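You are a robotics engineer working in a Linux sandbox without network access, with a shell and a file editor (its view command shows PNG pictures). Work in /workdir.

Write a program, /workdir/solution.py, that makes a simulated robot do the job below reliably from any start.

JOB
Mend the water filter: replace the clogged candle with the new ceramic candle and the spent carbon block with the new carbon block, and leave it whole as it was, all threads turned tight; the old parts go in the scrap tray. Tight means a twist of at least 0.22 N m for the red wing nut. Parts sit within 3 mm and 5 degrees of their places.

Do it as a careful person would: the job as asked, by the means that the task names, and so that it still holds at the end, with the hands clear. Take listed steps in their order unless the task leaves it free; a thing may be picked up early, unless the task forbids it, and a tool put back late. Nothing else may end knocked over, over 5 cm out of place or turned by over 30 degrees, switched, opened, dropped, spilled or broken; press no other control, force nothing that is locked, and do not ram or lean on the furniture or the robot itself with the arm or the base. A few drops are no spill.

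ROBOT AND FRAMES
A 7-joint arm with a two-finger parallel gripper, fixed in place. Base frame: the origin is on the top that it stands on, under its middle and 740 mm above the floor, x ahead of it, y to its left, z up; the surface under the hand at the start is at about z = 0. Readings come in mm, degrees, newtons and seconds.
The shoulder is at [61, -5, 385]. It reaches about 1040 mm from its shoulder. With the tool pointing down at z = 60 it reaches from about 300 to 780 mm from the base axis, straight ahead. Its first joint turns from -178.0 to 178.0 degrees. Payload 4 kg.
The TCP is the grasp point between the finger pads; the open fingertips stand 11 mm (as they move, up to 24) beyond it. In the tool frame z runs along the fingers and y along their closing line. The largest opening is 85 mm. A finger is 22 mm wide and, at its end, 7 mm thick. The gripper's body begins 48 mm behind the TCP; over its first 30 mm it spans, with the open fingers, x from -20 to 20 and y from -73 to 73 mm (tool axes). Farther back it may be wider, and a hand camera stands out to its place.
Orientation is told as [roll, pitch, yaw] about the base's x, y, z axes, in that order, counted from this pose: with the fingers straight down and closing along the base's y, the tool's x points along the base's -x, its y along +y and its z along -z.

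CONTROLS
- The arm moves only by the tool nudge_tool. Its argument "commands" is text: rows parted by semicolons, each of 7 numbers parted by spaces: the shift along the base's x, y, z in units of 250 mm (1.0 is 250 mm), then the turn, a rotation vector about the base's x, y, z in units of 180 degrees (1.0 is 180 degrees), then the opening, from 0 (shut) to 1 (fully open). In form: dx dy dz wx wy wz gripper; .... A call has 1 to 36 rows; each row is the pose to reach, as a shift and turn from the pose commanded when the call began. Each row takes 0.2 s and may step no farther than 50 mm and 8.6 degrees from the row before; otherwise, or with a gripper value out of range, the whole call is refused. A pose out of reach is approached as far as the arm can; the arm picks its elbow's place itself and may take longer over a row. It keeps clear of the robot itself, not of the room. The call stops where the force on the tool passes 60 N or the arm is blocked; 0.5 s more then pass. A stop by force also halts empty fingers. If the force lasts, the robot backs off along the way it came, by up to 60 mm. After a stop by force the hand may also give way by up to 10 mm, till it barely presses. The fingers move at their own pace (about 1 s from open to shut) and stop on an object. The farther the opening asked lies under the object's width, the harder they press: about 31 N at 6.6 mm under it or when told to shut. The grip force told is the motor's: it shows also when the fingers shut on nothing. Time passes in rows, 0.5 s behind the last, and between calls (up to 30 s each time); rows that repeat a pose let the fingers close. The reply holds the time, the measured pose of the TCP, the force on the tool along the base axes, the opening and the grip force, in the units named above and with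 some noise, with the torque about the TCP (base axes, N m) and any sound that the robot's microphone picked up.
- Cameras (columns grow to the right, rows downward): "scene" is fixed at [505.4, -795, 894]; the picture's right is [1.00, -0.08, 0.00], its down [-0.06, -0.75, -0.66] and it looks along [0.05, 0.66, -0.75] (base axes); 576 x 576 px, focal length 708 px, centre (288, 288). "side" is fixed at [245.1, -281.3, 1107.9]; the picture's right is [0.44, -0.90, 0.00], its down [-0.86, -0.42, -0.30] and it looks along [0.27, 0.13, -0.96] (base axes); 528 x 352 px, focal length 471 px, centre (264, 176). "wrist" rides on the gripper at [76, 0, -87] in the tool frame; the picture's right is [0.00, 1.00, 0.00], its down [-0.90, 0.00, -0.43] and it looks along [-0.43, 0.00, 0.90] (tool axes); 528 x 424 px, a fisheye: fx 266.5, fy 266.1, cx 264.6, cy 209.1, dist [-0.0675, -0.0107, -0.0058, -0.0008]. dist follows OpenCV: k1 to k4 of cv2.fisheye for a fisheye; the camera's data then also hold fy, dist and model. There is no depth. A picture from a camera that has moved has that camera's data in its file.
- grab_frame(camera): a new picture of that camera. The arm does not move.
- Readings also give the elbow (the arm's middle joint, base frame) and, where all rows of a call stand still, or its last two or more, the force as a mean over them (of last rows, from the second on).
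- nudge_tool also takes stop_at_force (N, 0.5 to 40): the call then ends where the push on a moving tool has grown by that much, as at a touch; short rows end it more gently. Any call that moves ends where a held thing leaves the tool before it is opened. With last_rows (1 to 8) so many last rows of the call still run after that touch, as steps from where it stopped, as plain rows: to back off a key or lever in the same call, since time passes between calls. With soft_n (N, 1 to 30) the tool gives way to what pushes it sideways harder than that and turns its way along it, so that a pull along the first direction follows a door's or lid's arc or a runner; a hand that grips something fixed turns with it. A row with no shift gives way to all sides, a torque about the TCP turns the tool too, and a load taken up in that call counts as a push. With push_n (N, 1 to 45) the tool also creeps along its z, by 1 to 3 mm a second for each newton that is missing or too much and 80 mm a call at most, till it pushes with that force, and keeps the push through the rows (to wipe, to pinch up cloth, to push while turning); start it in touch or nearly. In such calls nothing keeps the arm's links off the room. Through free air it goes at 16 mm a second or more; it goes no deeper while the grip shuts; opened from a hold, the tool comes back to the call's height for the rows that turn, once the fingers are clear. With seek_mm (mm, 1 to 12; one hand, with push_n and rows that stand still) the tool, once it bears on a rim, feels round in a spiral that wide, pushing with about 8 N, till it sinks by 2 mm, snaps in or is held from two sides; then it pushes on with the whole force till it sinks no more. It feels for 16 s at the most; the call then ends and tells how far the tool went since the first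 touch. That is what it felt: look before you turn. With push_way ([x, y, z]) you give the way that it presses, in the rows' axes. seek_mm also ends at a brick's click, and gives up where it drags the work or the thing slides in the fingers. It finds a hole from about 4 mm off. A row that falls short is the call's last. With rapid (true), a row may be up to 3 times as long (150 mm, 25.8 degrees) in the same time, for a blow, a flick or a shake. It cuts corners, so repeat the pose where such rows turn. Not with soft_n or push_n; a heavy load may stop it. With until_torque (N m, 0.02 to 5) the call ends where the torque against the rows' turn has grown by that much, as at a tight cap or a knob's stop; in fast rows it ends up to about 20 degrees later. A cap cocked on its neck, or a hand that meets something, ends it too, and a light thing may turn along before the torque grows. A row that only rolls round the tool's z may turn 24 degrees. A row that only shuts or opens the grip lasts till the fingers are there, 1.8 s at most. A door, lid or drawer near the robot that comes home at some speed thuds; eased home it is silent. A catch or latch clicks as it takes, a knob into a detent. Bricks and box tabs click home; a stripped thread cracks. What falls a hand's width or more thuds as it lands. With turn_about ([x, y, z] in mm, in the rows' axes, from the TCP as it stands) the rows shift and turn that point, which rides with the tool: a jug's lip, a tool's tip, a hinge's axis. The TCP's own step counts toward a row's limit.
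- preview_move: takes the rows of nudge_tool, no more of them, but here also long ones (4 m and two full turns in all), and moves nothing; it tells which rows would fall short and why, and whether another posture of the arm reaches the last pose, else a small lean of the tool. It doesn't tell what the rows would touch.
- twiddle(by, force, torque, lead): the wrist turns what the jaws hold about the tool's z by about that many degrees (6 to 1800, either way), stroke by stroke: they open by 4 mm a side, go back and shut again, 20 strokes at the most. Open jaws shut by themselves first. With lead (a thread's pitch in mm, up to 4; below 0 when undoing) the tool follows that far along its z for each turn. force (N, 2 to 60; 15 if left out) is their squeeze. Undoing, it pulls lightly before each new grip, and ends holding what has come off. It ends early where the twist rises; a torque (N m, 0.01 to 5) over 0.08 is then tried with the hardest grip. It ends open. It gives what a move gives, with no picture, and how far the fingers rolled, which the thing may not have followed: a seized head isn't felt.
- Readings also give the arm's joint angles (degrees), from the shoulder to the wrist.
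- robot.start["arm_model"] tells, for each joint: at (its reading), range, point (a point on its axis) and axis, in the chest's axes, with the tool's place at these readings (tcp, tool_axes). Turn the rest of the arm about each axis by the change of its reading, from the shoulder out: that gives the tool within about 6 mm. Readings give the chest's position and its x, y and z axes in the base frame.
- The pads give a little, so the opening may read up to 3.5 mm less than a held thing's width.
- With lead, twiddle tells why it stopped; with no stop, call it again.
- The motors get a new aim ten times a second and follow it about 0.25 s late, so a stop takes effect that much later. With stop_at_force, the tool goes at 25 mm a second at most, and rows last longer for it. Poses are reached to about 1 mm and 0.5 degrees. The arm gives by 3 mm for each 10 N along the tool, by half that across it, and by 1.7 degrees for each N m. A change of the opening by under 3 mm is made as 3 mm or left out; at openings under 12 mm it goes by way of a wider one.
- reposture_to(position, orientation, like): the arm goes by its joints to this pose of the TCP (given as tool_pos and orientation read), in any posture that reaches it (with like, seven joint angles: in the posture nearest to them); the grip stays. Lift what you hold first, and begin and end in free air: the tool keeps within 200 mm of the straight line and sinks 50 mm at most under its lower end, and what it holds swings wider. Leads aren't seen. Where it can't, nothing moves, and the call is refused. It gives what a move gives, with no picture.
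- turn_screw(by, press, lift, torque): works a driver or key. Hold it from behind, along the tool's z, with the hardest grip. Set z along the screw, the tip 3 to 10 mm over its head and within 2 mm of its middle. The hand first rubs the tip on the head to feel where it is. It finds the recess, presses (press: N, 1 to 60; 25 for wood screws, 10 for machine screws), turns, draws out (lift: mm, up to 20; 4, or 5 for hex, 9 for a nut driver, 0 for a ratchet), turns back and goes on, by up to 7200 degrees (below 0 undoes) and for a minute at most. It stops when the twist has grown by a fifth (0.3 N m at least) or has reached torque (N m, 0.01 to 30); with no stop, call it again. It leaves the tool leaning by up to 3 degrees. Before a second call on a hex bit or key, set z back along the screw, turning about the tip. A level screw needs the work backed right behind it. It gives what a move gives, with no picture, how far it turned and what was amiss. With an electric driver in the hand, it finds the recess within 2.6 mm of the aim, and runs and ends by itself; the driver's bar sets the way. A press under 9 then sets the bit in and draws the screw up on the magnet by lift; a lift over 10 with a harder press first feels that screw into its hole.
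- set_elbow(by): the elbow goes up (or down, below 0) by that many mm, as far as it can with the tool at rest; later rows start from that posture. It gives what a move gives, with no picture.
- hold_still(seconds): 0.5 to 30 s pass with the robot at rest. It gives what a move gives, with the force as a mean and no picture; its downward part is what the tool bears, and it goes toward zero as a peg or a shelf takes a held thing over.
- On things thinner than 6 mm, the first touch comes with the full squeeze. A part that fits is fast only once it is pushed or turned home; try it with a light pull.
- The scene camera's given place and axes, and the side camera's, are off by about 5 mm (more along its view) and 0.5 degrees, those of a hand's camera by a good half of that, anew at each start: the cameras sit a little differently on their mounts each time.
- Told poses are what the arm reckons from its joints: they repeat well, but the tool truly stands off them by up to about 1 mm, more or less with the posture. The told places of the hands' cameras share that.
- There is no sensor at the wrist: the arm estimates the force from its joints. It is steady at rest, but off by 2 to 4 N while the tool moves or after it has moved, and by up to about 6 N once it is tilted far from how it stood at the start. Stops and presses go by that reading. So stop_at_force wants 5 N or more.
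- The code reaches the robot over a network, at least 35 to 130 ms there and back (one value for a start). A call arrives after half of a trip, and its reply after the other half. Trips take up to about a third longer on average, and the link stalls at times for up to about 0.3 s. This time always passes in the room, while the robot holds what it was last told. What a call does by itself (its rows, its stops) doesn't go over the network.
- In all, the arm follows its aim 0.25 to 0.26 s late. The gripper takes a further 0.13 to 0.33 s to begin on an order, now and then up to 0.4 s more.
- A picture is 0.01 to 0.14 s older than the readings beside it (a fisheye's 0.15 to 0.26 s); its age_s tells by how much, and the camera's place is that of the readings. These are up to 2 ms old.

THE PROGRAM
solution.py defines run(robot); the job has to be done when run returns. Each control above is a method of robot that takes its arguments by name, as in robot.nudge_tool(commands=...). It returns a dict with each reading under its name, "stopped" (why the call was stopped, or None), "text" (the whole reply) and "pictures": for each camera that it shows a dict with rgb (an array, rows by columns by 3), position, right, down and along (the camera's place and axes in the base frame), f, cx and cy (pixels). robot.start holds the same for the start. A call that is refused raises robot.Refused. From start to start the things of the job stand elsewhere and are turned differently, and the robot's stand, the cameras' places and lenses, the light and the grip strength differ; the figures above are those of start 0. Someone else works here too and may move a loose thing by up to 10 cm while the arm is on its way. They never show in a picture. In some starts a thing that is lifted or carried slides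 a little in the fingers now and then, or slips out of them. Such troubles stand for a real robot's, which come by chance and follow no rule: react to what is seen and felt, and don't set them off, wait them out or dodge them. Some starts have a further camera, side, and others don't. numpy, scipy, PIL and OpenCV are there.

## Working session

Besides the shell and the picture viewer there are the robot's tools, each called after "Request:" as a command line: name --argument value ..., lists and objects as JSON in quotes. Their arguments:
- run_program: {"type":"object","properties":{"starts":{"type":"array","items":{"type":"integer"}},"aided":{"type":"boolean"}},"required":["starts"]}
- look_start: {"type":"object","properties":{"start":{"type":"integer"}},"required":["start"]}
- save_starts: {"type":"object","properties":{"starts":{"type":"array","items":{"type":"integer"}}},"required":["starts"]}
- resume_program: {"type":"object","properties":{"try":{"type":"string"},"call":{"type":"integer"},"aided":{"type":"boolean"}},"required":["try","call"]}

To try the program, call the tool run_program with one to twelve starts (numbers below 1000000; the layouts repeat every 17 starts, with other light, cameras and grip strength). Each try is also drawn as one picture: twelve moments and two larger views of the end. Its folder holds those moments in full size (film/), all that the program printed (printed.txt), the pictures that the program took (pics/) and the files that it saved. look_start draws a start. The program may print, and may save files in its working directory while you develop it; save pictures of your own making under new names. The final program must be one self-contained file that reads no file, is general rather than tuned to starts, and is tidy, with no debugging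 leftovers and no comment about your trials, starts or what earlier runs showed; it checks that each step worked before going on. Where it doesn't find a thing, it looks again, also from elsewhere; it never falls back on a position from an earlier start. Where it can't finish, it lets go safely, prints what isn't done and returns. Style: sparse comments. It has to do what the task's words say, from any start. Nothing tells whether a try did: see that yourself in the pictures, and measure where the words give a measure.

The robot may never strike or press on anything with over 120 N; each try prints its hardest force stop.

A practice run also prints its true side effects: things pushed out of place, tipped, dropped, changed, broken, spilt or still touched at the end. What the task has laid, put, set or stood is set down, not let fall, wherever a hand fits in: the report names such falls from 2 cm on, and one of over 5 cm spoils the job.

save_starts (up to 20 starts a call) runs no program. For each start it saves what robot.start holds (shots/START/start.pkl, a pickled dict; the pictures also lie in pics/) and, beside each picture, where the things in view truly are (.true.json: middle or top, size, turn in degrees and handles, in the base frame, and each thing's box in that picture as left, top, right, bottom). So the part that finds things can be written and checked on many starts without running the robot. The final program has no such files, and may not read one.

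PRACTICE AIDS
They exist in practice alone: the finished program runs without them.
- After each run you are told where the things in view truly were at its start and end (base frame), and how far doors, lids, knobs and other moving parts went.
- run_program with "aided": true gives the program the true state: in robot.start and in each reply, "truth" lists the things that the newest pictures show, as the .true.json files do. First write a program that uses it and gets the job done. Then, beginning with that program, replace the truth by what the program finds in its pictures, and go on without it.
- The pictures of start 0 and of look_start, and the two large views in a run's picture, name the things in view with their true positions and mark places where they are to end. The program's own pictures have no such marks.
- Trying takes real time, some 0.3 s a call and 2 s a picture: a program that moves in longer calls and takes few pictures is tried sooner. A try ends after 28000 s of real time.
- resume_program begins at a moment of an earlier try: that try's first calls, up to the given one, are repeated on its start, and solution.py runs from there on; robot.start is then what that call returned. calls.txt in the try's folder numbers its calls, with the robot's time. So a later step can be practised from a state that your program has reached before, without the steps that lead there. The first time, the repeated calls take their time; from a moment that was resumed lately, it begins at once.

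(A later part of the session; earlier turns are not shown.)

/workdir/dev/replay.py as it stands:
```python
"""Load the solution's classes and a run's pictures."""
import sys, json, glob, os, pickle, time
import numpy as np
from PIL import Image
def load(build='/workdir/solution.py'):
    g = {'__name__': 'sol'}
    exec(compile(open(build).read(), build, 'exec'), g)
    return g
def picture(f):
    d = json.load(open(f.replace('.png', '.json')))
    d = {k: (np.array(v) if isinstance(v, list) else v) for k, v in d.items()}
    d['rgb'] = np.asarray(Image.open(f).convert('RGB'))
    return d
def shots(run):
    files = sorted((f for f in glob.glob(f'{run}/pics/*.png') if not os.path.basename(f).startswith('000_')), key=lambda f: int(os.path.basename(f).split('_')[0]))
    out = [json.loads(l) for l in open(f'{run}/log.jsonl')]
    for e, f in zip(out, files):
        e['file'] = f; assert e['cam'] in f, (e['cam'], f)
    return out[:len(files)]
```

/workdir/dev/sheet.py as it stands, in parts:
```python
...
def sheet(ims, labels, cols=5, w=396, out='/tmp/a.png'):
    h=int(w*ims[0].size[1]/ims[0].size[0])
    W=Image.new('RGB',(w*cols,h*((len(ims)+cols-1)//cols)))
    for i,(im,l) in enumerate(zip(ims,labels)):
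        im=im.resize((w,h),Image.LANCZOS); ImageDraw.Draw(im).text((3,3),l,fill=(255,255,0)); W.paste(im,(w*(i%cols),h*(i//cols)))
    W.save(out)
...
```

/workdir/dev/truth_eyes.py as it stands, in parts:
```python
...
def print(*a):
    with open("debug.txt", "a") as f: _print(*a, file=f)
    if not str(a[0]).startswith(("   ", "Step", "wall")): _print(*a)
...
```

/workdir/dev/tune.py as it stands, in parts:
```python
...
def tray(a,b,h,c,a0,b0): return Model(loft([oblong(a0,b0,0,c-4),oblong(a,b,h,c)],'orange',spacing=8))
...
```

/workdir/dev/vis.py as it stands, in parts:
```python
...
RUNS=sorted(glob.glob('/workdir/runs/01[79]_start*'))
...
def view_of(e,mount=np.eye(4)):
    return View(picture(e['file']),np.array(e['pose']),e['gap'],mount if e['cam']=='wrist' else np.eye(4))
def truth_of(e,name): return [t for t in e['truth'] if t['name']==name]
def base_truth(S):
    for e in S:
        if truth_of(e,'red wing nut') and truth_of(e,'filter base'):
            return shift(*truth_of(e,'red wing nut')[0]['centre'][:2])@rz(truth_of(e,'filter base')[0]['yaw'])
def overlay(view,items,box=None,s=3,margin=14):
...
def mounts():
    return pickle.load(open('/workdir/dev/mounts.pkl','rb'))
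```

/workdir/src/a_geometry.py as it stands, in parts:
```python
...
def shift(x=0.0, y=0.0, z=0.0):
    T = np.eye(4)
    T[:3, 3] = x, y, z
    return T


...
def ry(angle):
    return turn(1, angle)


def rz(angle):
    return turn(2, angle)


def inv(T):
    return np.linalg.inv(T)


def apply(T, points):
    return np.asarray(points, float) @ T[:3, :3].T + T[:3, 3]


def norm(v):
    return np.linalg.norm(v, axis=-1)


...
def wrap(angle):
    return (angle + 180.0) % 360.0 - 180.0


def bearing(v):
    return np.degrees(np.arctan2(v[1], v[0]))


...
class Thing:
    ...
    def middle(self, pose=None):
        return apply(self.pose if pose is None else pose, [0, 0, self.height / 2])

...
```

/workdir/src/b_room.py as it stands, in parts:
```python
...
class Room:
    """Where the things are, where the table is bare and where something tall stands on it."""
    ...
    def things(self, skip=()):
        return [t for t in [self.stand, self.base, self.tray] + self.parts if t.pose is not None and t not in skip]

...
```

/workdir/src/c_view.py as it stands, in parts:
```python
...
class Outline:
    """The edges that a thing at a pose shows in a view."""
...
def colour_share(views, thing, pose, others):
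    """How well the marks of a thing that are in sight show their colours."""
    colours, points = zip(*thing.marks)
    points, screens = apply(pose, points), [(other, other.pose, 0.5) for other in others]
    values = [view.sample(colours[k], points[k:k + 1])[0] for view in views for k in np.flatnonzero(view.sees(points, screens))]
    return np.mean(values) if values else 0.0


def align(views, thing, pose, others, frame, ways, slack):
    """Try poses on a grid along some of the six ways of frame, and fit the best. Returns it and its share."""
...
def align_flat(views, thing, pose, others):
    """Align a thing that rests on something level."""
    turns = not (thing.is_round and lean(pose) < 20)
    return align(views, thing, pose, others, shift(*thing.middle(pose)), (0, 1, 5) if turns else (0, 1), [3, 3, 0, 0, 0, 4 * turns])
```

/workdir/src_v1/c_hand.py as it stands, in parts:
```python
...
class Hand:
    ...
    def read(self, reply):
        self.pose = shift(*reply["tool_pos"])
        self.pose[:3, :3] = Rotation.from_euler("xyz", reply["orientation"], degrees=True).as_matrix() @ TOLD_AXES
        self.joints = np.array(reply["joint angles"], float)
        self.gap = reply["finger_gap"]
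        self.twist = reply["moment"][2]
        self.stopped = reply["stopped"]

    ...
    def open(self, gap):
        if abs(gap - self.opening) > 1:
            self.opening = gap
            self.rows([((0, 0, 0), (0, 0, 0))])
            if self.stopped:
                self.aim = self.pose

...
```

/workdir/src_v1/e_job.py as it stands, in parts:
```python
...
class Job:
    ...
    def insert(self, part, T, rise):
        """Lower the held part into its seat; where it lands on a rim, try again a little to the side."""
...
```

```bash
cd /workdir; cat >> dev/vis.py <<'EOF'
NAMES = {"wing nut": "red wing nut", "clamp bar": "clamp bar", "candle's bell": "filter bell", "carbon block's bell": "filter bell",
         "clogged candle": "clogged candle", "spent carbon block": "spent carbon block", "new candle": "new ceramic candle", "new carbon block": "new carbon block"}
def pose_from(t,part):
    c=np.array(t['centre'],float)
    if t['tilt']<30: return shift(c[0],c[1],t['foot_top_z'][0] if t['tilt']==0 else c[2]-part.height/2)@rz(t['yaw'])
    return shift(*c)@rz(t['yaw']+90)@ry(90)@shift(z=-part.height/2)
def walk(r,base=None):
    """yields (entry, room, truth per part)"""
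    S=shots(r); room=Room(); room.base.pose=base if base is not None else base_truth(S)
    for p in [room.nut,room.bar]+room.bells+room.old: p.pose=room.seat(p)
    for e in S:
        told={}
        for t in truth_of(e,'twin scrap'): room.tray.pose=shift(*t['top'][:2])@rz(t['yaw'])
        for p in room.parts:
            ts=truth_of(e,NAMES[p.name])
            if isinstance(p,Bell):
                if e['held']==p.name: p.pose=shift(*np.array(e['pose'])[:3,3]-(0,0,106))
                continue
            if ts: p.pose=pose_from(ts[0],p); told[p]=ts[0]
        ts=truth_of(e,'filter bell')
        if ts:
            best=min(itertools.permutations(room.bells,len(ts)),key=lambda bs:sum(norm(b.middle()-t['centre']) for b,t in zip(bs,ts)))
            for b,t in zip(best,ts): b.pose=pose_from(t,b); told[b]=t
        yield e,room,told
EOF
cat > dev/t_check.py <<'EOF'
exec(open('/workdir/dev/vis.py').read())
MT=mounts(); rng=np.random.default_rng(0); out=[]
for r in RUNS[int(sys.argv[1])::2]:
    for e,room,told in walk(r,MT[r][1]):
        if not e['tag'].startswith('check') or e['cam']!='wrist': continue
        part=next(p for p in room.parts if p.name==e['tag'][6:])
        if part not in told or told[part]['tilt'] not in (0,90): continue
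        v=view_of(e,MT[r][0]); T=part.pose; others=room.things([part])
        seat=norm((inv(room.seat(part))@T)[:3,3])<9
        if seat and part is not room.nut: T=shift(0,0,room.seat(part)[2,3]-T[2,3])@T
        m=shift(*part.middle(T))
        P=shift(*rng.uniform(-5,5,2))@m@rz(0 if part.is_round else rng.uniform(-3,3))@inv(m)@T
        t0=time.time(); F,sh=align_flat([v],part,P,others); dt=time.time()-t0
        cs=colour_share([v],part,F,others); err=part.middle(F)-part.middle(T)
        a=rng.uniform(0,6.28); d=rng.uniform(15,60); P=shift(d*np.cos(a),d*np.sin(a))@T
        F2,sh2=align_flat([v],part,P,others); cs2=colour_share([v],part,F2,others)
        out.append(dict(run=r[-11:],file=e['file'],name=part.name,seat=seat,dist=norm(v.position-part.middle()),err=norm(err),exy=err[:2],yaw=wrap(bearing(F[:2,0])-bearing(T[:2,0])),sh=sh,cs=cs,err2=norm(part.middle(F2)-part.middle(T)),sh2=sh2,cs2=cs2,dt=dt,lying=told[part]['tilt']))
pickle.dump(out,open(f'/tmp/check{sys.argv[1]}.pkl','wb'))
EOF
cat > dev/t_check_show.py <<'EOF'
import pickle,numpy as np
O=sum((pickle.load(open(f'/tmp/check{i}.pkl','rb')) for i in (0,1)),[])
q=lambda x,ps: ' '.join('%.2f'%v for v in np.percentile(x,ps)) if len(x) else '-'
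for n in sorted({o['name'].replace("candle's ",'').replace("carbon block's ",'') for o in O}):
    for seat in (0,1):
        A=[o for o in O if o['name'].endswith(n) and o['seat']==seat and (n!='bell' or True)]
        if not A: continue
        F=[o for o in A if o['err2']>4]
        print('%-18s seat%d n=%d err(50,90,100) %s | sh(0,5,50) %s | cs %s || false sh(50,95,100) %s cs %s dt %.2f'%(n,seat,len(A),q([o['err'] for o in A],(50,90,100)),q([o['sh'] for o in A],(0,5,50)),q([o['cs'] for o in A],(0,5,50)),q([o['sh2'] for o in F],(50,95,100)),q([o['cs2'] for o in F],(50,95,100)),np.mean([o['dt'] for o in A])))
for o in O:
    if o['err']>2.5 or o['sh']<0.25: print(o['file'][14:],o['name'],o['seat'],'d%.0f err %.1f sh %.2f cs %.2f'%(o['dist'],o['err'],o['sh'],o['cs']),o['lying'])
EOF
(OMP_NUM_THREADS=1 python3 dev/t_check.py 0 & OMP_NUM_THREADS=1 python3 dev/t_check.py 1; wait); python3 dev/t_check_show.py | cut -c1-200 | head -70
```

```text
bell               seat0 n=86 err(50,90,100) 0.73 1.30 2.27 | sh(0,5,50) 0.65 0.67 0.78 | cs 0.47 0.90 1.00 || false sh(50,95,100) 0.15 0.34 0.47 cs 0.00 0.00 1.00 dt 0.03
bell               seat1 n=88 err(50,90,100) 0.74 1.55 2.38 | sh(0,5,50) 0.55 0.62 0.67 | cs 0.32 0.54 1.00 || false sh(50,95,100) 0.21 0.40 0.49 cs 0.00 0.00 1.00 dt 0.03
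clamp bar          seat0 n=50 err(50,90,100) 0.54 1.16 1.72 | sh(0,5,50) 0.80 0.83 0.88 | cs 1.00 1.00 1.00 || false sh(50,95,100) 0.31 0.50 0.52 cs 0.02 0.83 0.83 dt 0.07
clamp bar          seat1 n=44 err(50,90,100) 0.80 1.23 2.09 | sh(0,5,50) 0.74 0.75 0.83 | cs 1.00 1.00 1.00 || false sh(50,95,100) 0.33 0.51 0.56 cs 0.30 0.89 0.95 dt 0.07
clogged candle     seat0 n=15 err(50,90,100) 0.88 1.56 2.04 | sh(0,5,50) 0.71 0.71 0.75 | cs 1.00 1.00 1.00 || false sh(50,95,100) 0.22 0.27 0.28 cs 0.51 1.00 1.00 dt 0.03
clogged candle     seat1 n=30 err(50,90,100) 1.06 1.66 1.84 | sh(0,5,50) 0.71 0.72 0.81 | cs 0.95 0.97 1.00 || false sh(50,95,100) 0.23 0.41 0.47 cs 0.03 1.00 1.00 dt 0.03
new candle         seat0 n=42 err(50,90,100) 0.93 2.18 2.86 | sh(0,5,50) 0.52 0.58 0.70 | cs 0.28 0.65 1.00 || false sh(50,95,100) 0.18 0.28 0.31 cs 0.20 1.00 1.00 dt 0.03
new candle         seat1 n=15 err(50,90,100) 0.97 1.60 1.73 | sh(0,5,50) 0.66 0.66 0.73 | cs 0.76 0.92 1.00 || false sh(50,95,100) 0.23 0.42 0.45 cs 0.02 1.00 1.00 dt 0.03
new carbon block   seat0 n=42 err(50,90,100) 0.99 3.84 5.13 | sh(0,5,50) 0.00 0.00 0.68 | cs 0.00 0.00 0.60 || false sh(50,95,100) 0.07 0.17 0.27 cs 0.00 0.80 1.00 dt 0.04
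new carbon block   seat1 n=14 err(50,90,100) 0.93 1.65 1.96 | sh(0,5,50) 0.68 0.69 0.72 | cs 0.40 0.41 0.59 || false sh(50,95,100) 0.22 0.26 0.28 cs 0.00 0.34 0.60 dt 0.04
spent carbon block seat0 n=15 err(50,90,100) 0.81 1.42 2.13 | sh(0,5,50) 0.53 0.54 0.57 | cs 0.44 0.45 0.60 || false sh(50,95,100) 0.18 0.33 0.33 cs 0.00 0.02 0.06 dt 0.04
spent carbon block seat1 n=30 err(50,90,100) 0.58 1.81 2.11 | sh(0,5,50) 0.51 0.54 0.70 | cs 0.40 0.42 0.60 || false sh(50,95,100) 0.16 0.27 0.32 cs 0.05 0.79 0.80 dt 0.04
wing nut           seat0 n=73 err(50,90,100) 0.94 1.72 1.99 | sh(0,5,50) 0.45 0.49 0.63 | cs 0.60 0.65 1.00 || false sh(50,95,100) 0.08 0.23 0.25 cs 0.00 0.50 0.50 dt 0.05
wing nut           seat1 n=40 err(50,90,100) 0.60 1.16 1.63 | sh(0,5,50) 0.56 0.63 0.70 | cs 0.75 0.86 1.00 || false sh(50,95,100) 0.07 0.27 0.30 cs 0.00 0.26 0.48 dt 0.04
019_start27/pics/272_wrist.png new candle False d135 err 2.6 sh 0.73 cs 1.00 0
017_start10/pics/294_wrist.png new carbon block False d145 err 3.8 sh 0.33 cs 0.80 0
017_start7/pics/036_wrist.png new candle False d143 err 2.9 sh 0.52 cs 0.30 90
019_start30/pics/278_wrist.png new carbon block False d580 err 4.7 sh 0.00 cs 0.00 0
019_start30/pics/282_wrist.png new carbon block False d603 err 4.0 sh 0.00 cs 0.00 0
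019_start30/pics/286_wrist.png new carbon block False d630 err 3.2 sh 0.00 cs 0.00 0
019_start30/pics/290_wrist.png new carbon block False d644 err 5.1 sh 0.00 cs 0.00 0
019_start30/pics/294_wrist.png new carbon block False d664 err 3.7 sh 0.00 cs 0.00 0
019_start30/pics/298_wrist.png new carbon block False d671 err 4.5 sh 0.00 cs 0.00 0
019_start30/pics/302_wrist.png new carbon block False d686 err 3.8 sh 0.00 cs 0.00 0
019_start30/pics/306_wrist.png new carbon block False d692 err 3.6 sh 0.00 cs 0.00 0
```

```bash
cd /workdir; cat > dev/t_one.py <<'EOF'
exec(open('/workdir/dev/vis.py').read())
MT=mounts(); ims=[];lab=[]
for a in sys.argv[1:]:
    run,f=a.split(':'); r='/workdir/runs/'+run
    for e,room,told in walk(r,MT[r][1]):
        if os.path.basename(e['file']).startswith(f):
            part=next(p for p in room.parts if p.name==e['tag'].split(' ',1)[1]); v=view_of(e,MT[r][0]); others=room.things([part])
            F,sh=align_flat([v],part,part.pose,others)
            ims.append(overlay(v,[(part,F,others)],margin=40)); lab.append('%s %.2f'%(a,sh)); break
sheet(ims,lab,cols=min(3,len(ims)),w=600)
EOF
python3 dev/t_one.py 017_start10:294 017_start7:036 019_start27:272
```

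```text
(no output)
```

View /tmp/a.png

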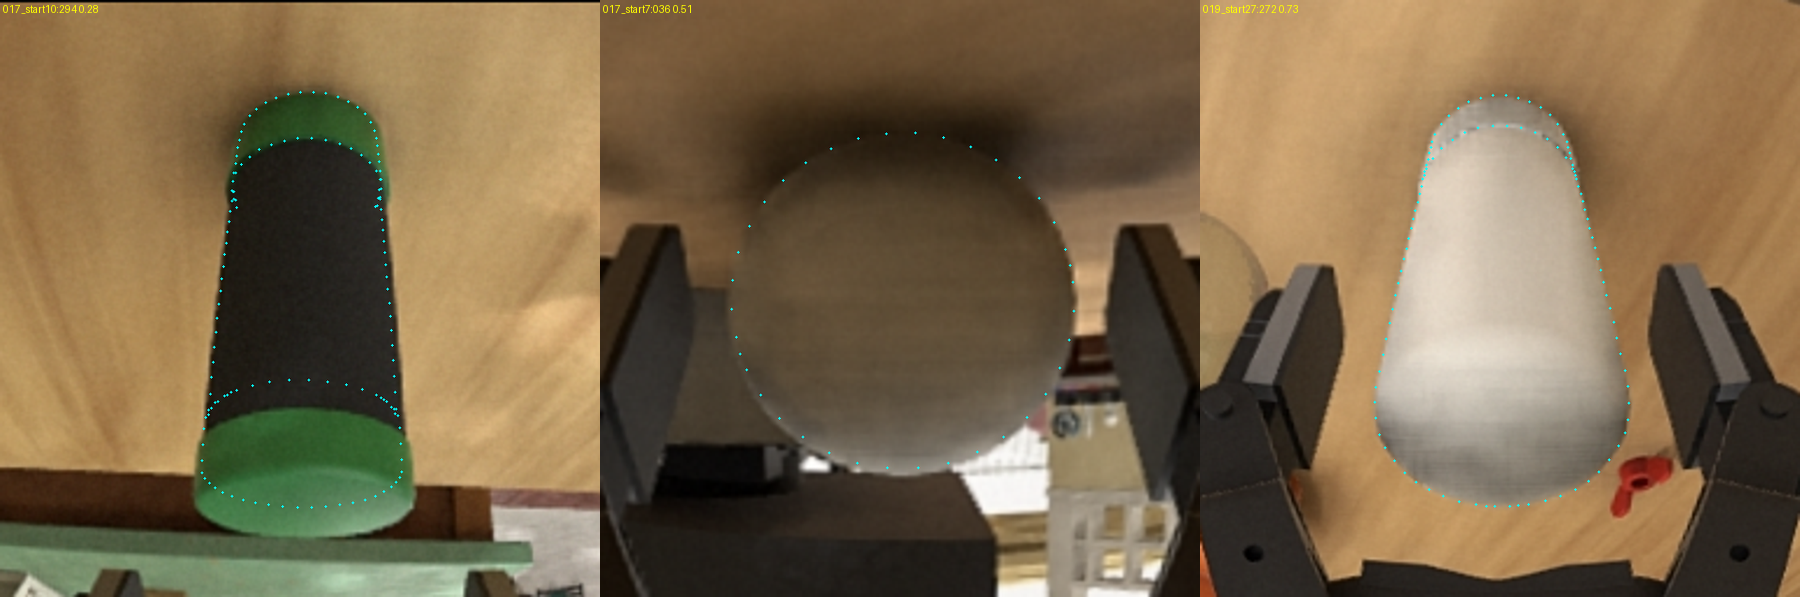

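```bash
cd /workdir; awk '$1>=288 && $1<=298' runs/017_start10/calls.log | cut -c1-260; python3 - <<'EOF'
import sys; sys.path.insert(0,'dev')
from replay import *
for e in shots('runs/017_start10'):
    if 288<=e['call']<=300: print(e['call'],e['tag'],e['file'][-14:],np.array(e['pose'])[:3,3].round(1),[ (t['centre'],t['tilt']) for t in e['truth'] if t['name']=='new carbon block'], json.load(open(e['file'].replace('.png','.json'))).get('age_s'))
EOF
```

```text
288 nudge 494.0 [217.0,-327.1,86.3] [0.0,-0.1,121.6] [-1.3,0.4,-0.4] [-0.16,-0.21,0.04] 40.7 34.1 j=[-64, 42, 0, 123, -1, 16, 7] stops so far: 5
289 nudge 495.6 [216.8,-326.8,141.2] [0.0,-0.1,121.5] [-0.1,0.7,-1.6] [-0.11,-0.07,-0.04] 40.7 35.0 j=[-64, 33, 0, 122, -1, 25, 7] stops so far: 5
291 repos 498.3 [216.6,-327.4,276.4] [0.0,-0.1,121.5] [-2.2,0.5,-2.7] [-0.07,-0.25,0.0] 40.7 34.3 j=[-63, 17, 2, 113, -1, 50, 7] stops so far: 5
292 repos 500.5 [462.3,-340.4,276.5] [-0.3,0.0,126.3] [-0.7,0.3,0.4] [-0.04,-0.2,0.02] 40.7 34.2 j=[-41, 36, 0, 81, 0, 63, -13] stops so far: 5
293 repos 503.1 [680.6,-181.0,161.9] [-0.1,0.1,131.0] [-0.3,-0.7,0.4] [0.09,-0.05,-0.09] 40.7 34.4 j=[-16, 59, 0, 56, 0, 65, -32] stops so far: 5
295 nudge 504.6 [681.6,-180.0,153.6] [-0.1,0.2,131.0] [-1.0,0.1,-0.8] [0.06,-0.21,0.07] 40.7 33.9 j=[-16, 59, 0, 56, 0, 64, -32] stops so far: 5
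296 nudge 507.0 [681.7,-180.0,116.4] [-0.1,0.1,131.0] [-2.7,1.5,4.8] [-0.18,0.0,0.14] 40.7 34.0 j=[-16, 62, 1, 57, -1, 60, -32] stops so far: 5
297 nudge 508.7 [681.6,-179.9,116.4] [-0.1,0.1,131.0] [-0.7,0.6,-0.9] [-0.18,-0.15,0.13] 64.9 0.1 j=[-16, 62, 1, 57, -1, 60, -32] stops so far: 5
298 nudge 510.1 [681.3,-179.7,166.2] [-0.1,0.1,131.0] [-1.6,0.6,-0.4] [-0.18,-0.19,-0.09] 64.9 0.0 j=[-16, 59, 1, 56, -1, 66, -32] stops so far: 5
290 held new carbon block /334_wrist.png [ 216.8 -326.8  141.2] [([217.0, -327.0, 108.0], 0)] 0.184
294 held new carbon block /338_wrist.png [ 680.6 -181.   161.9] [([681.0, -181.0, 129.0], 0)] 0.185
299 check new carbon block /344_wrist.png [ 681.3 -179.7  166.2] [([682.0, -180.0, 84.0], 0)] 0.192
```

```bash
cd /workdir; python3 - <<'EOF'
import sys; sys.path.insert(0,'dev')
from replay import *
for e in shots('runs/017_start10'):
    if e['tag']=='check new carbon block': print(e['call'],e['tag'],e['file'][-14:],np.array(e['pose'])[:3,3].round(1),[ (t['centre'],t['tilt'],t['foot_top_z']) for t in e['truth'] if t['name']=='new carbon block'], json.load(open(e['file'].replace('.png','.json'))).get('age_s'))
EOF
grep -n leant runs/017_start10/calls.log | cut -c1-250;  awk '$1>=248 && $1<=262' runs/017_start10/calls.log | cut -c1-260
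```

```text
252 check new carbon block /294_wrist.png [ 894.3 -419.9  144.5] [([893.0, -419.0, 54.0], 0, [0.0, 107.0])] 0.208
255 check new carbon block /297_wrist.png [ 893.3 -418.9   85.4] [([893.0, -419.0, 54.0], 0, [0.0, 107.0])] 0.212
281 check new carbon block /325_wrist.png [ 216.9 -325.8  141.1] [([217.0, -327.0, 54.0], 0, [0.0, 107.0])] 0.18
284 check new carbon block /328_wrist.png [ 216.7 -326.4  140.8] [([217.0, -327.0, 54.0], 0, [0.0, 107.0])] 0.197
287 check new carbon block /331_wrist.png [ 217.3 -327.3   85.7] [([217.0, -327.0, 54.0], 0, [0.0, 107.0])] 0.191
299 check new carbon block /344_wrist.png [ 681.3 -179.7  166.2] [([682.0, -180.0, 84.0], 0, [30.0, 137.0])] 0.192
164:200 repos 348.2 [206.4,-311.1,314.6] [0.1,-45.3,90.5] [-3.2,0.4,-1.0] [-0.16,-0.47,-0.3] 40.7 34.1 j=[-74, 42, 2, 79, -11, 103, -12] the forearm leant on something, up to 64 N; stops so far: 1; stopped: the arm was blocked; the commanded pose is 
165:201 nudge 349.4 [206.5,-310.9,342.5] [0.2,-45.3,90.4] [-3.3,-0.1,-0.2] [-0.02,-0.49,-0.36] 40.7 34.4 j=[-73, 40, 2, 77, -12, 107, -13] the forearm leant on something, up to 17 N; stops so far: 2; stopped in row 4: the arm was blocked; the command
166:203 repos 350.8 [207.2,-312.1,337.4] [0.2,-45.3,90.6] [-2.8,-0.6,-0.2] [0.06,-0.4,-0.24] 40.7 34.0 j=[-73, 41, 2, 77, -12, 106, -13] the forearm leant on something, up to 15 N; stops so far: 3; stopped: the arm was blocked (forearm on something o
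167:204 nudge 355.4 [206.8,-312.2,237.4] [0.1,-45.1,90.5] [-3.5,0.7,-0.8] [-0.14,-0.4,-0.36] 40.7 33.8 j=[-73, 49, 2, 83, -12, 93, -10] the forearm leant on something, up to 13 N; stops so far: 3
168:205 nudge 359.9 [206.9,-312.6,137.2] [0.1,-45.1,90.5] [-2.1,0.0,-0.3] [-0.08,-0.43,-0.1] 40.7 33.9 j=[-73, 59, 3, 84, -12, 82, -7] the forearm leant on something, up to 10 N; stops so far: 3
218:270 repos 464.3 [209.3,-316.8,297.8] [0.3,-44.9,90.7] [-2.5,0.0,0.3] [-0.15,-0.42,-0.25] 40.3 34.5 j=[-73, 44, 1, 79, -11, 101, -12] the forearm leant on something, up to 70 N; stops so far: 4; stopped: the arm was blocked; the commanded pose is 
220:273 repos 467.4 [216.8,-325.4,311.8] [0.2,-45.1,91.2] [-2.8,-2.3,0.0] [0.17,-0.48,-0.35] 40.3 34.4 j=[-72, 44, 2, 75, -12, 105, -13] the forearm leant on something, up to 41 N; stops so far: 5; stopped: the arm was blocked; the commanded pose is 
221:274 nudge 471.9 [217.1,-326.0,213.5] [0.2,-44.9,91.2] [-1.3,-0.2,0.5] [-0.09,-0.36,-0.09] 40.3 34.6 j=[-72, 52, 2, 79, -12, 92, -10] the forearm leant on something, up to 19 N; stops so far: 5
222:275 nudge 476.5 [216.8,-326.2,113.5] [0.2,-44.9,91.3] [-1.4,-0.6,0.8] [-0.05,-0.36,-0.14] 40.3 34.1 j=[-72, 62, 3, 79, -13, 83, -8] the forearm leant on something, up to 6 N; stops so far: 5
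223:276 nudge 478.6 [216.8,-326.5,85.9] [0.2,-45.1,91.3] [-1.6,-0.5,-0.6] [0.2,-0.29,-0.17] 40.3 34.3 j=[-72, 66, 3, 78, -13, 81, -7] the forearm leant on something, up to 7 N; stops so far: 5; stopped in row 8: the force on the tool changed by as mu
249 repos 428.5 [342.7,52.3,171.1] [0.2,0.1,-179.7] [0.0,1.3,-1.1] [-0.11,0.01,-0.03] 64.5 0.1 j=[10, 23, 0, 134, 1, 22, -11] stops so far: 3
250 repos 437.6 [892.5,-418.9,170.4] [0.4,-44.9,-37.5] [-3.4,-0.9,-1.7] [0.0,-0.51,0.26] 64.5 0.1 j=[-24, 79, -3, 25, 22, 33, 154] stops so far: 3
251 repos 438.4 [894.3,-419.9,144.5] [0.1,-45.5,-37.2] [-1.9,-0.2,-1.1] [-0.04,-0.37,0.04] 64.5 0.0 j=[-24, 81, -2, 25, 22, 31, 153] stops so far: 3
253 nudge 439.2 [892.9,-419.0,131.5] [0.0,-45.3,-37.2] [-3.1,-0.7,-2.9] [-0.01,-0.59,0.14] 64.5 0.0 j=[-24, 82, -2, 25, 22, 30, 152] stops so far: 3
254 nudge 441.6 [893.3,-418.9,85.4] [0.0,-45.2,-37.2] [-2.2,-0.5,-2.9] [-0.11,-0.41,0.24] 64.5 0.1 j=[-24, 87, -2, 21, 23, 29, 152] stops so far: 3
256 nudge 443.7 [893.2,-418.9,85.5] [0.0,-45.1,-37.2] [-2.2,-0.3,-2.8] [-0.13,-0.39,0.23] 40.3 34.5 j=[-24, 87, -2, 22, 23, 29, 152] stops so far: 3
257 nudge 445.2 [892.7,-418.5,140.5] [0.0,-45.0,-37.2] [-1.6,-1.0,-2.7] [-0.01,-0.38,0.06] 40.3 34.5 j=[-24, 82, -3, 25, 23, 31, 153] stops so far: 3
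259 nudge 447.2 [848.4,-454.4,167.2] [7.7,-39.8,-54.4] [-1.5,0.0,-2.3] [-0.15,-0.25,0.2] 40.3 33.8 j=[-27, 77, -2, 27, 20, 38, 144] stops so far: 3
260 nudge 448.5 [800.9,-481.3,194.6] [12.9,-33.8,-69.9] [-2.2,-0.1,-1.7] [-0.08,-0.24,0.16] 40.3 34.4 j=[-30, 73, -2, 29, 17, 45, 135] stops so far: 3
261 nudge 449.8 [751.9,-500.9,222.8] [15.1,-27.0,-83.3] [-2.1,1.1,-1.5] [-0.18,-0.27,0.06] 40.3 34.3 j=[-32, 69, 2, 29, 11, 53, 128] stops so far: 3
262 nudge 450.9 [699.8,-512.6,252.3] [15.8,-20.5,-96.2] [-0.4,0.2,-1.6] [-0.04,-0.01,0.07] 40.3 33.8 j=[-35, 65, 2, 31, 8, 60, 119] stops so far: 3
```

```bash
cd /workdir; cat > dev/t_held.py <<'EOF'
exec(open('/workdir/dev/vis.py').read())
MT=mounts(); rng=np.random.default_rng(0); out=[]
for r in RUNS[int(sys.argv[1])::2]:
    for e,room,told in walk(r,MT[r][1]):
        if not e['tag'].startswith('held') or e['cam']!='wrist': continue
        part=next(p for p in room.parts if p.name==e['tag'][5:])
        if part not in told or told[part]['tilt']>1: continue
        tool=np.array(e['pose']); v=view_of(e,MT[r][0]); others=room.things([part])
        t=told[part]; T=shift(*t['centre'])@rz(t['yaw'])@shift(z=-(t['foot_top_z'][1]-t['foot_top_z'][0])/2)
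        if isinstance(part,(Bell,)): T=shift(*t['centre'])@rz(t['yaw'])@shift(z=-67.5)
        g=(inv(tool)@T)[:3,3]
        if abs(g[1])>3: continue
        P=tool@shift(rng.uniform(-4,4),-g[1],rng.uniform(-4,4))@inv(tool)@T
        res=[]
        for slack,ways in (([3,.5,3,.3,2,0],(0,2,4)),([3,.5,3,0,0,0],(0,2))):
            frame=tool@shift(z=part.grip_reach); slack=list(slack); slack[5]=0 if part.is_round else 3
            t0=time.time(); F,sh=align([v],part,P,others,frame,ways,slack); dt=time.time()-t0
            res.append(np.r_[tool[:3,:3].T@(F[:3,3]-T[:3,3]),Rotation.from_matrix((inv(tool)@F@inv(T)@tool)[:3,:3]).as_rotvec(degrees=True)[1],sh])
        out.append(dict(file=e['file'],name=part.name,res=np.array(res),g=g))
pickle.dump(out,open(f'/tmp/held{sys.argv[1]}.pkl','wb'))
EOF
cat > dev/t_held_show.py <<'EOF'
import pickle,numpy as np
np.set_printoptions(precision=2,suppress=True,linewidth=200)
O=sum((pickle.load(open(f'/tmp/held{i}.pkl','rb')) for i in (0,1)),[])
for n in sorted({o['name'].replace("candle's ",'').replace("carbon block's ",'') for o in O}):
    R=np.array([o['res'] for o in O if o['name'].endswith(n)])
    for k in (0,1): print('%-18s n=%d'%(n,len(R)),'mean',R[:,k].mean(0),'sd',R[:,k].std(0),'max',np.abs(R[:,k,:4]).max(0),'minsh %.2f'%R[:,k,4].min())
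for o in O:
    if np.abs(o['res'][0,:3]).max()>3: print(o['file'][14:],o['name'],o['res'].ravel(),o['g'])
EOF
(OMP_NUM_THREADS=1 python3 dev/t_held.py 0 & OMP_NUM_THREADS=1 python3 dev/t_held.py 1; wait); python3 dev/t_held_show.py | cut -c1-220 | head -70
```

```text
bell               n=116 mean [ 0.04  0.1  -0.18 -0.06  0.66] sd [0.62 0.47 0.41 0.21 0.04] max [2.21 1.24 1.23 0.66] minsh 0.53
bell               n=116 mean [ 0.09  0.14 -0.16 -0.    0.65] sd [0.63 0.45 0.4  0.   0.04] max [2.25 1.34 1.14 0.  ] minsh 0.53
clamp bar          n=62 mean [-0.08  0.14 -0.03 -0.13  0.84] sd [0.6  0.51 0.48 0.18 0.02] max [1.78 1.31 1.11 0.52] minsh 0.80
clamp bar          n=62 mean [-0.05  0.14 -0.11 -0.    0.83] sd [0.6  0.51 0.49 0.   0.02] max [1.82 1.31 1.06 0.  ] minsh 0.80
clogged candle     n=30 mean [1.01 0.   0.19 0.09 0.77] sd [0.48 0.72 0.69 0.5  0.03] max [2.28 1.74 2.34 1.68] minsh 0.67
clogged candle     n=30 mean [ 0.98  0.15  0.11 -0.    0.75] sd [0.45 0.55 0.46 0.   0.03] max [2.1  1.31 0.95 0.  ] minsh 0.65
new candle         n=37 mean [ 0.55  0.26  0.27 -0.48  0.66] sd [0.78 0.49 0.77 0.92 0.07] max [3.94 1.34 2.65 3.18] minsh 0.48
new candle         n=37 mean [0.73 0.2  0.15 0.   0.65] sd [0.65 0.39 0.76 0.   0.07] max [2.5  1.11 3.08 0.  ] minsh 0.45
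new carbon block   n=32 mean [ 0.31  0.15 -0.08  0.21  0.69] sd [0.76 0.37 0.7  0.48 0.07] max [3.05 0.83 2.66 2.04] minsh 0.50
new carbon block   n=32 mean [ 0.18  0.15 -0.13  0.    0.68] sd [0.58 0.3  0.54 0.   0.07] max [1.64 0.81 1.63 0.  ] minsh 0.50
spent carbon block n=30 mean [ 0.73 -0.01 -0.3   0.24  0.63] sd [0.75 0.5  0.53 0.33 0.06] max [2.33 1.29 1.72 0.74] minsh 0.47
spent carbon block n=30 mean [ 0.55  0.08 -0.39  0.    0.61] sd [0.88 0.5  0.52 0.   0.06] max [2.67 1.29 1.43 0.  ] minsh 0.47
wing nut           n=58 mean [ 0.51  0.11 -0.54  1.5   0.56] sd [1.32 0.47 1.55 1.56 0.05] max [3.52 1.27 3.82 4.52] minsh 0.42
wing nut           n=58 mean [-0.    0.11 -0.13  0.    0.55] sd [1.   0.48 1.2  0.   0.05] max [2.37 1.27 3.08 0.  ] minsh 0.42
019_start20/pics/365_wrist.png wing nut [-3.52  0.26  3.82 -2.61  0.48 -1.42  0.3   1.63 -0.    0.5 ] [ 0.12  0.11 25.3 ]
019_start27/pics/068_wrist.png new carbon block [ 3.05  0.54  1.32  1.46  0.9   1.24  0.53 -0.54  0.    0.89] [-60.84  -0.56  61.07]
019_start27/pics/176_wrist.png wing nut [ 2.78  0.45 -3.29  3.27  0.63  0.96  0.47 -1.43  0.    0.62] [-0.07 -0.19 25.1 ]
019_start27/pics/180_wrist.png wing nut [ 3.48 -0.36 -2.01  2.64  0.64  2.22 -0.36 -0.71 -0.    0.65] [-0.82  0.4  25.5 ]
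019_start27/pics/391_wrist.png wing nut [ 3.28 -0.08 -1.81  2.17  0.58  1.75 -0.06 -0.03 -0.    0.57] [ 0.31 -0.17 25.7 ]
017_start10/pics/412_wrist.png wing nut [ 2.55 -0.25 -3.75  3.53  0.59  0.48 -0.28 -1.65  0.    0.59] [ 0.11  0.4  26.1 ]
017_start7/pics/047_wrist.png new candle [ 3.94 -0.05  2.65  3.18  0.89  0.02 -0.04 -0.93  0.    0.88] [-55.01   0.62  63.21]
017_start7/pics/151_wrist.png wing nut [ 1.98  0.4  -3.02  2.55  0.56  1.07  0.38 -2.13  0.    0.55] [ 0.81 -0.38 25.6 ]
```

```bash
cd /workdir; cat > dev/t_base.py <<'EOF'
exec(open('/workdir/dev/vis.py').read())
MT=mounts(); rng=np.random.default_rng(0); out=[]
for r in RUNS[int(sys.argv[1])::2]:
    for e,room,told in walk(r,MT[r][1]):
        if e['cam']!='wrist' or e['tag'] in('survey','calib'): continue
        tool=np.array(e['pose'])
        for h in (room.base,room.tray):
            if h.pose is None or norm(tool[:2,3]-h.pose[:2,3])>80: continue
            if e['tag']=='tighten' and rng.random()>0.2: continue
            v=view_of(e,MT[r][0]); others=room.things([h]); T=h.pose
            P=shift(*rng.uniform(-4,4,2))@T@rz(rng.uniform(-2,2))
            t0=time.time(); F,sh=align_flat([v],h,P,others); dt=time.time()-t0
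            a=rng.uniform(0,6.28); d=rng.uniform(15,60); F2,sh2=align_flat([v],h,shift(d*np.cos(a),d*np.sin(a))@T,others)
            out.append(dict(file=e['file'],h=h.name,tag=e['tag'].replace("candle's ",'').replace("carbon block's ",''),err=norm(F[:2,3]-T[:2,3]),yaw=abs(wrap(bearing(F[:2,0])-bearing(T[:2,0]))),sh=sh,cs=colour_share([v],h,F,others),n=len(Outline(v,h,F,others).points),err2=norm(F2[:2,3]-T[:2,3]),sh2=sh2,dt=dt))
pickle.dump(out,open(f'/tmp/base{sys.argv[1]}.pkl','wb'))
EOF
cat > dev/t_base_show.py <<'EOF'
import pickle,numpy as np
O=sum((pickle.load(open(f'/tmp/base{i}.pkl','rb')) for i in (0,1)),[])
q=lambda x,ps: ' '.join('%.2f'%v for v in np.percentile(x,ps)) if len(x) else '-'
for h,n in sorted({(o['h'],o['tag']) for o in O}):
    A=[o for o in O if o['tag']==n and o['h']==h]; F=[o for o in A if o['err2']>4]
    print('%s %-24s n=%d err %s yaw %s | sh %s | cs %s pts %d || false sh %s'%(h[:4],n,len(A),q([o['err'] for o in A],(50,90,100)),q([o['yaw'] for o in A],(50,100)),q([o['sh'] for o in A],(0,50)),q([o['cs'] for o in A],(0,50)),min(o['n'] for o in A),q([o['sh2'] for o in F],(50,100))))
for o in O:
    if o['err']>2.2 and o['h'][0]=='f': print(o['file'][14:],o['tag'],'err %.1f sh %.2f'%(o['err'],o['sh']))
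EOF
(OMP_NUM_THREADS=1 python3 dev/t_base.py 0 & OMP_NUM_THREADS=1 python3 dev/t_base.py 1; wait); python3 dev/t_base_show.py | cut -c1-220 | head -70
```

```text
filt check bell               n=88 err 0.98 3.94 4.58 yaw 0.02 0.15 | sh 0.51 0.64 | cs 0.60 0.78 pts 116 || false sh 0.21 0.55
filt check clamp bar          n=44 err 3.29 3.92 4.14 yaw 0.04 0.11 | sh 0.54 0.67 | cs 0.59 0.82 pts 137 || false sh 0.21 0.53
filt check clogged candle     n=30 err 0.49 0.84 1.21 yaw 0.03 0.12 | sh 0.59 0.67 | cs 0.86 0.99 pts 102 || false sh 0.15 0.66
filt check new candle         n=15 err 0.85 2.89 6.38 yaw 0.05 0.12 | sh 0.48 0.68 | cs 0.86 0.99 pts 119 || false sh 0.14 0.51
filt check new carbon block   n=14 err 2.83 3.50 3.70 yaw 0.04 0.16 | sh 0.45 0.58 | cs 0.75 0.86 pts 129 || false sh 0.14 0.55
filt check spent carbon block n=30 err 1.90 3.72 4.90 yaw 0.06 0.19 | sh 0.46 0.61 | cs 0.72 0.89 pts 96 || false sh 0.14 0.47
filt check wing nut           n=70 err 4.05 11.61 12.73 yaw 0.12 5.60 | sh 0.05 0.67 | cs 0.07 0.84 pts 93 || false sh 0.38 0.76
filt held bell                n=58 err 0.97 3.80 4.61 yaw 0.04 0.15 | sh 0.55 0.60 | cs 0.59 0.71 pts 160 || false sh 0.24 0.53
filt held clamp bar           n=31 err 3.63 3.95 4.17 yaw 0.03 0.15 | sh 0.71 0.81 | cs 0.59 0.82 pts 108 || false sh 0.31 0.82
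filt held clogged candle      n=15 err 0.57 0.91 1.22 yaw 0.06 0.10 | sh 0.66 0.69 | cs 0.86 0.99 pts 118 || false sh 0.25 0.56
filt held new candle          n=15 err 0.74 3.25 6.01 yaw 0.03 0.18 | sh 0.49 0.69 | cs 0.83 1.00 pts 104 || false sh 0.22 0.58
filt held new carbon block    n=14 err 2.98 3.77 4.75 yaw 0.06 0.12 | sh 0.53 0.66 | cs 0.76 0.93 pts 105 || false sh 0.26 0.54
filt held spent carbon block  n=15 err 1.86 3.24 4.02 yaw 0.07 0.16 | sh 0.53 0.67 | cs 0.68 0.86 pts 96 || false sh 0.27 0.61
filt held wing nut            n=29 err 2.81 3.62 4.20 yaw 0.05 0.17 | sh 0.54 0.73 | cs 0.71 0.84 pts 93 || false sh 0.23 0.76
filt tighten                  n=60 err 1.56 3.31 3.85 yaw 0.05 0.64 | sh 0.46 0.58 | cs 0.50 0.75 pts 94 || false sh 0.25 0.54
scra check clogged candle     n=15 err 1.38 1.92 2.54 yaw 0.07 0.33 | sh 0.61 0.69 | cs 0.57 0.70 pts 63 || false sh 0.32 0.56
scra check new carbon block   n=6 err 1.28 1.51 1.63 yaw 0.50 0.61 | sh 0.44 0.47 | cs 0.28 0.54 pts 76 || false sh 0.31 0.39
scra check spent carbon block n=15 err 1.28 2.09 2.20 yaw 0.10 0.60 | sh 0.52 0.60 | cs 0.19 0.55 pts 50 || false sh 0.26 0.43
scra held clogged candle      n=15 err 1.50 1.89 2.46 yaw 0.08 0.37 | sh 0.53 0.76 | cs 0.56 0.68 pts 61 || false sh 0.33 0.53
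scra held spent carbon block  n=15 err 1.63 2.78 5.50 yaw 0.10 0.71 | sh 0.56 0.68 | cs 0.30 0.68 pts 45 || false sh 0.30 0.61
017_start1/pics/136_wrist.png check clamp bar err 2.5 sh 0.75
017_start1/pics/140_wrist.png check clamp bar err 3.5 sh 0.64
017_start1/pics/143_wrist.png held clamp bar err 3.0 sh 0.83
017_start1/pics/180_wrist.png check bell err 4.0 sh 0.61
017_start1/pics/183_wrist.png held bell err 2.7 sh 0.59
017_start1/pics/225_wrist.png held new candle err 6.0 sh 0.49
017_start1/pics/231_wrist.png check new candle err 6.4 sh 0.50
017_start1/pics/238_wrist.png check spent carbon block err 3.4 sh 0.60
017_start1/pics/241_wrist.png held spent carbon block err 3.1 sh 0.67
017_start1/pics/266_wrist.png held new carbon block err 3.0 sh 0.70
017_start1/pics/272_wrist.png check new carbon block err 3.4 sh 0.56
017_start1/pics/306_wrist.png held bell err 3.6 sh 0.58
017_start1/pics/325_wrist.png held clamp bar err 3.5 sh 0.82
017_start1/pics/380_wrist.png held clamp bar err 3.4 sh 0.87
017_start1/pics/401_wrist.png held clamp bar err 3.1 sh 0.81
017_start1/pics/406_wrist.png check clamp bar err 2.9 sh 0.71
017_start1/pics/420_wrist.png held wing nut err 2.8 sh 0.79
017_start1/pics/434_wrist.png check wing nut err 2.4 sh 0.82
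017_start2/pics/139_wrist.png check clamp bar err 2.9 sh 0.72
017_start2/pics/142_wrist.png check clamp bar err 2.9 sh 0.62
017_start2/pics/145_wrist.png held clamp bar err 3.5 sh 0.80
017_start2/pics/183_wrist.png check bell err 3.8 sh 0.63
017_start2/pics/186_wrist.png held bell err 3.2 sh 0.58
017_start2/pics/227_wrist.png held new candle err 2.7 sh 0.76
017_start2/pics/233_wrist.png check new candle err 2.6 sh 0.62
017_start2/pics/325_wrist.png held clamp bar err 3.2 sh 0.80
017_start2/pics/346_wrist.png check clamp bar err 2.2 sh 0.71
017_start2/pics/360_wrist.png held wing nut err 3.1 sh 0.73
017_start2/pics/365_wrist.png check wing nut err 2.6 sh 0.80
019_start20/pics/147_wrist.png check clamp bar err 3.2 sh 0.64
019_start20/pics/150_wrist.png check clamp bar err 3.4 sh 0.54
019_start20/pics/153_wrist.png held clamp bar err 2.8 sh 0.72
019_start20/pics/186_wrist.png check bell err 2.6 sh 0.60
019_start20/pics/189_wrist.png check bell err 3.9 sh 0.60
019_start20/pics/193_wrist.png held bell err 3.7 sh 0.59
019_start20/pics/275_wrist.png held new carbon block err 3.2 sh 0.65
019_start20/pics/280_wrist.png check new carbon block err 2.8 sh 0.56
019_start20/pics/314_wrist.png held bell err 2.6 sh 0.60
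019_start20/pics/320_wrist.png check bell err 2.3 sh 0.64
019_start20/pics/349_wrist.png held clamp bar err 3.2 sh 0.71
019_start20/pics/354_wrist.png check clamp bar err 3.2 sh 0.64
019_start20/pics/368_wrist.png held wing nut err 3.2 sh 0.70
019_start20/pics/373_wrist.png check wing nut err 3.2 sh 0.77
019_start20/pics/501_wrist.png tighten err 3.3 sh 0.67
019_start20/pics/586_wrist.png check wing nut err 3.1 sh 0.63
019_start22/pics/180_wrist.png check clamp bar err 3.7 sh 0.64
019_start22/pics/183_wrist.png check clamp bar err 3.5 sh 0.59
019_start22/pics/186_wrist.png held clamp bar err 3.2 sh 0.75
019_start22/pics/218_wrist.png check bell err 2.4 sh 0.53
019_start22/pics/221_wrist.png check bell err 4.4 sh 0.62
```

```bash
cd /workdir; cat > dev/t_one2.py <<'EOF'
exec(open('/workdir/dev/vis.py').read())
MT=mounts(); ims=[];lab=[]
for a in sys.argv[1:]:
    run,f=a.split(':'); r='/workdir/runs/'+run
    for e,room,told in walk(r,MT[r][1]):
        if os.path.basename(e['file']).startswith(f):
            part=room.base; v=view_of(e,MT[r][0]); others=room.things([part])
            F,sh=align_flat([v],part,part.pose,others)
            print(a,(inv(part.pose)@F)[:3,3].round(1),'cam',apply(inv(part.pose),v.position).round(0),sh)
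            ims.append(overlay(v,[(part,part.pose,others)],margin=10)); lab.append('%s %.2f'%(a,sh)); break
sheet(ims,lab,cols=min(3,len(ims)),w=640)
EOF
python3 dev/t_one2.py 017_start1:140 017_start1:180 017_start1:231  017_start1:325 017_start2:145 019_start20:189
```

```text
017_start1:140 [ 3.5 -0.5  0. ] cam [ 75.   1. 272.] 0.6407416194562281
017_start1:180 [4.  0.4 0. ] cam [110.  54. 226.] 0.6051470325406879
017_start1:231 [-3.8 -5.1  0. ] cam [-85.  98. 227.] 0.49840415793541964
017_start1:325 [ 3.4 -0.2  0. ] cam [ 75.  -0. 317.] 0.8216576288449985
017_start2:145 [ 3.5 -0.3  0. ] cam [ 77.  -0. 315.] 0.7992402186714295
019_start20:189 [3.8 0.8 0. ] cam [115.  53. 217.] 0.6016735727054235
```

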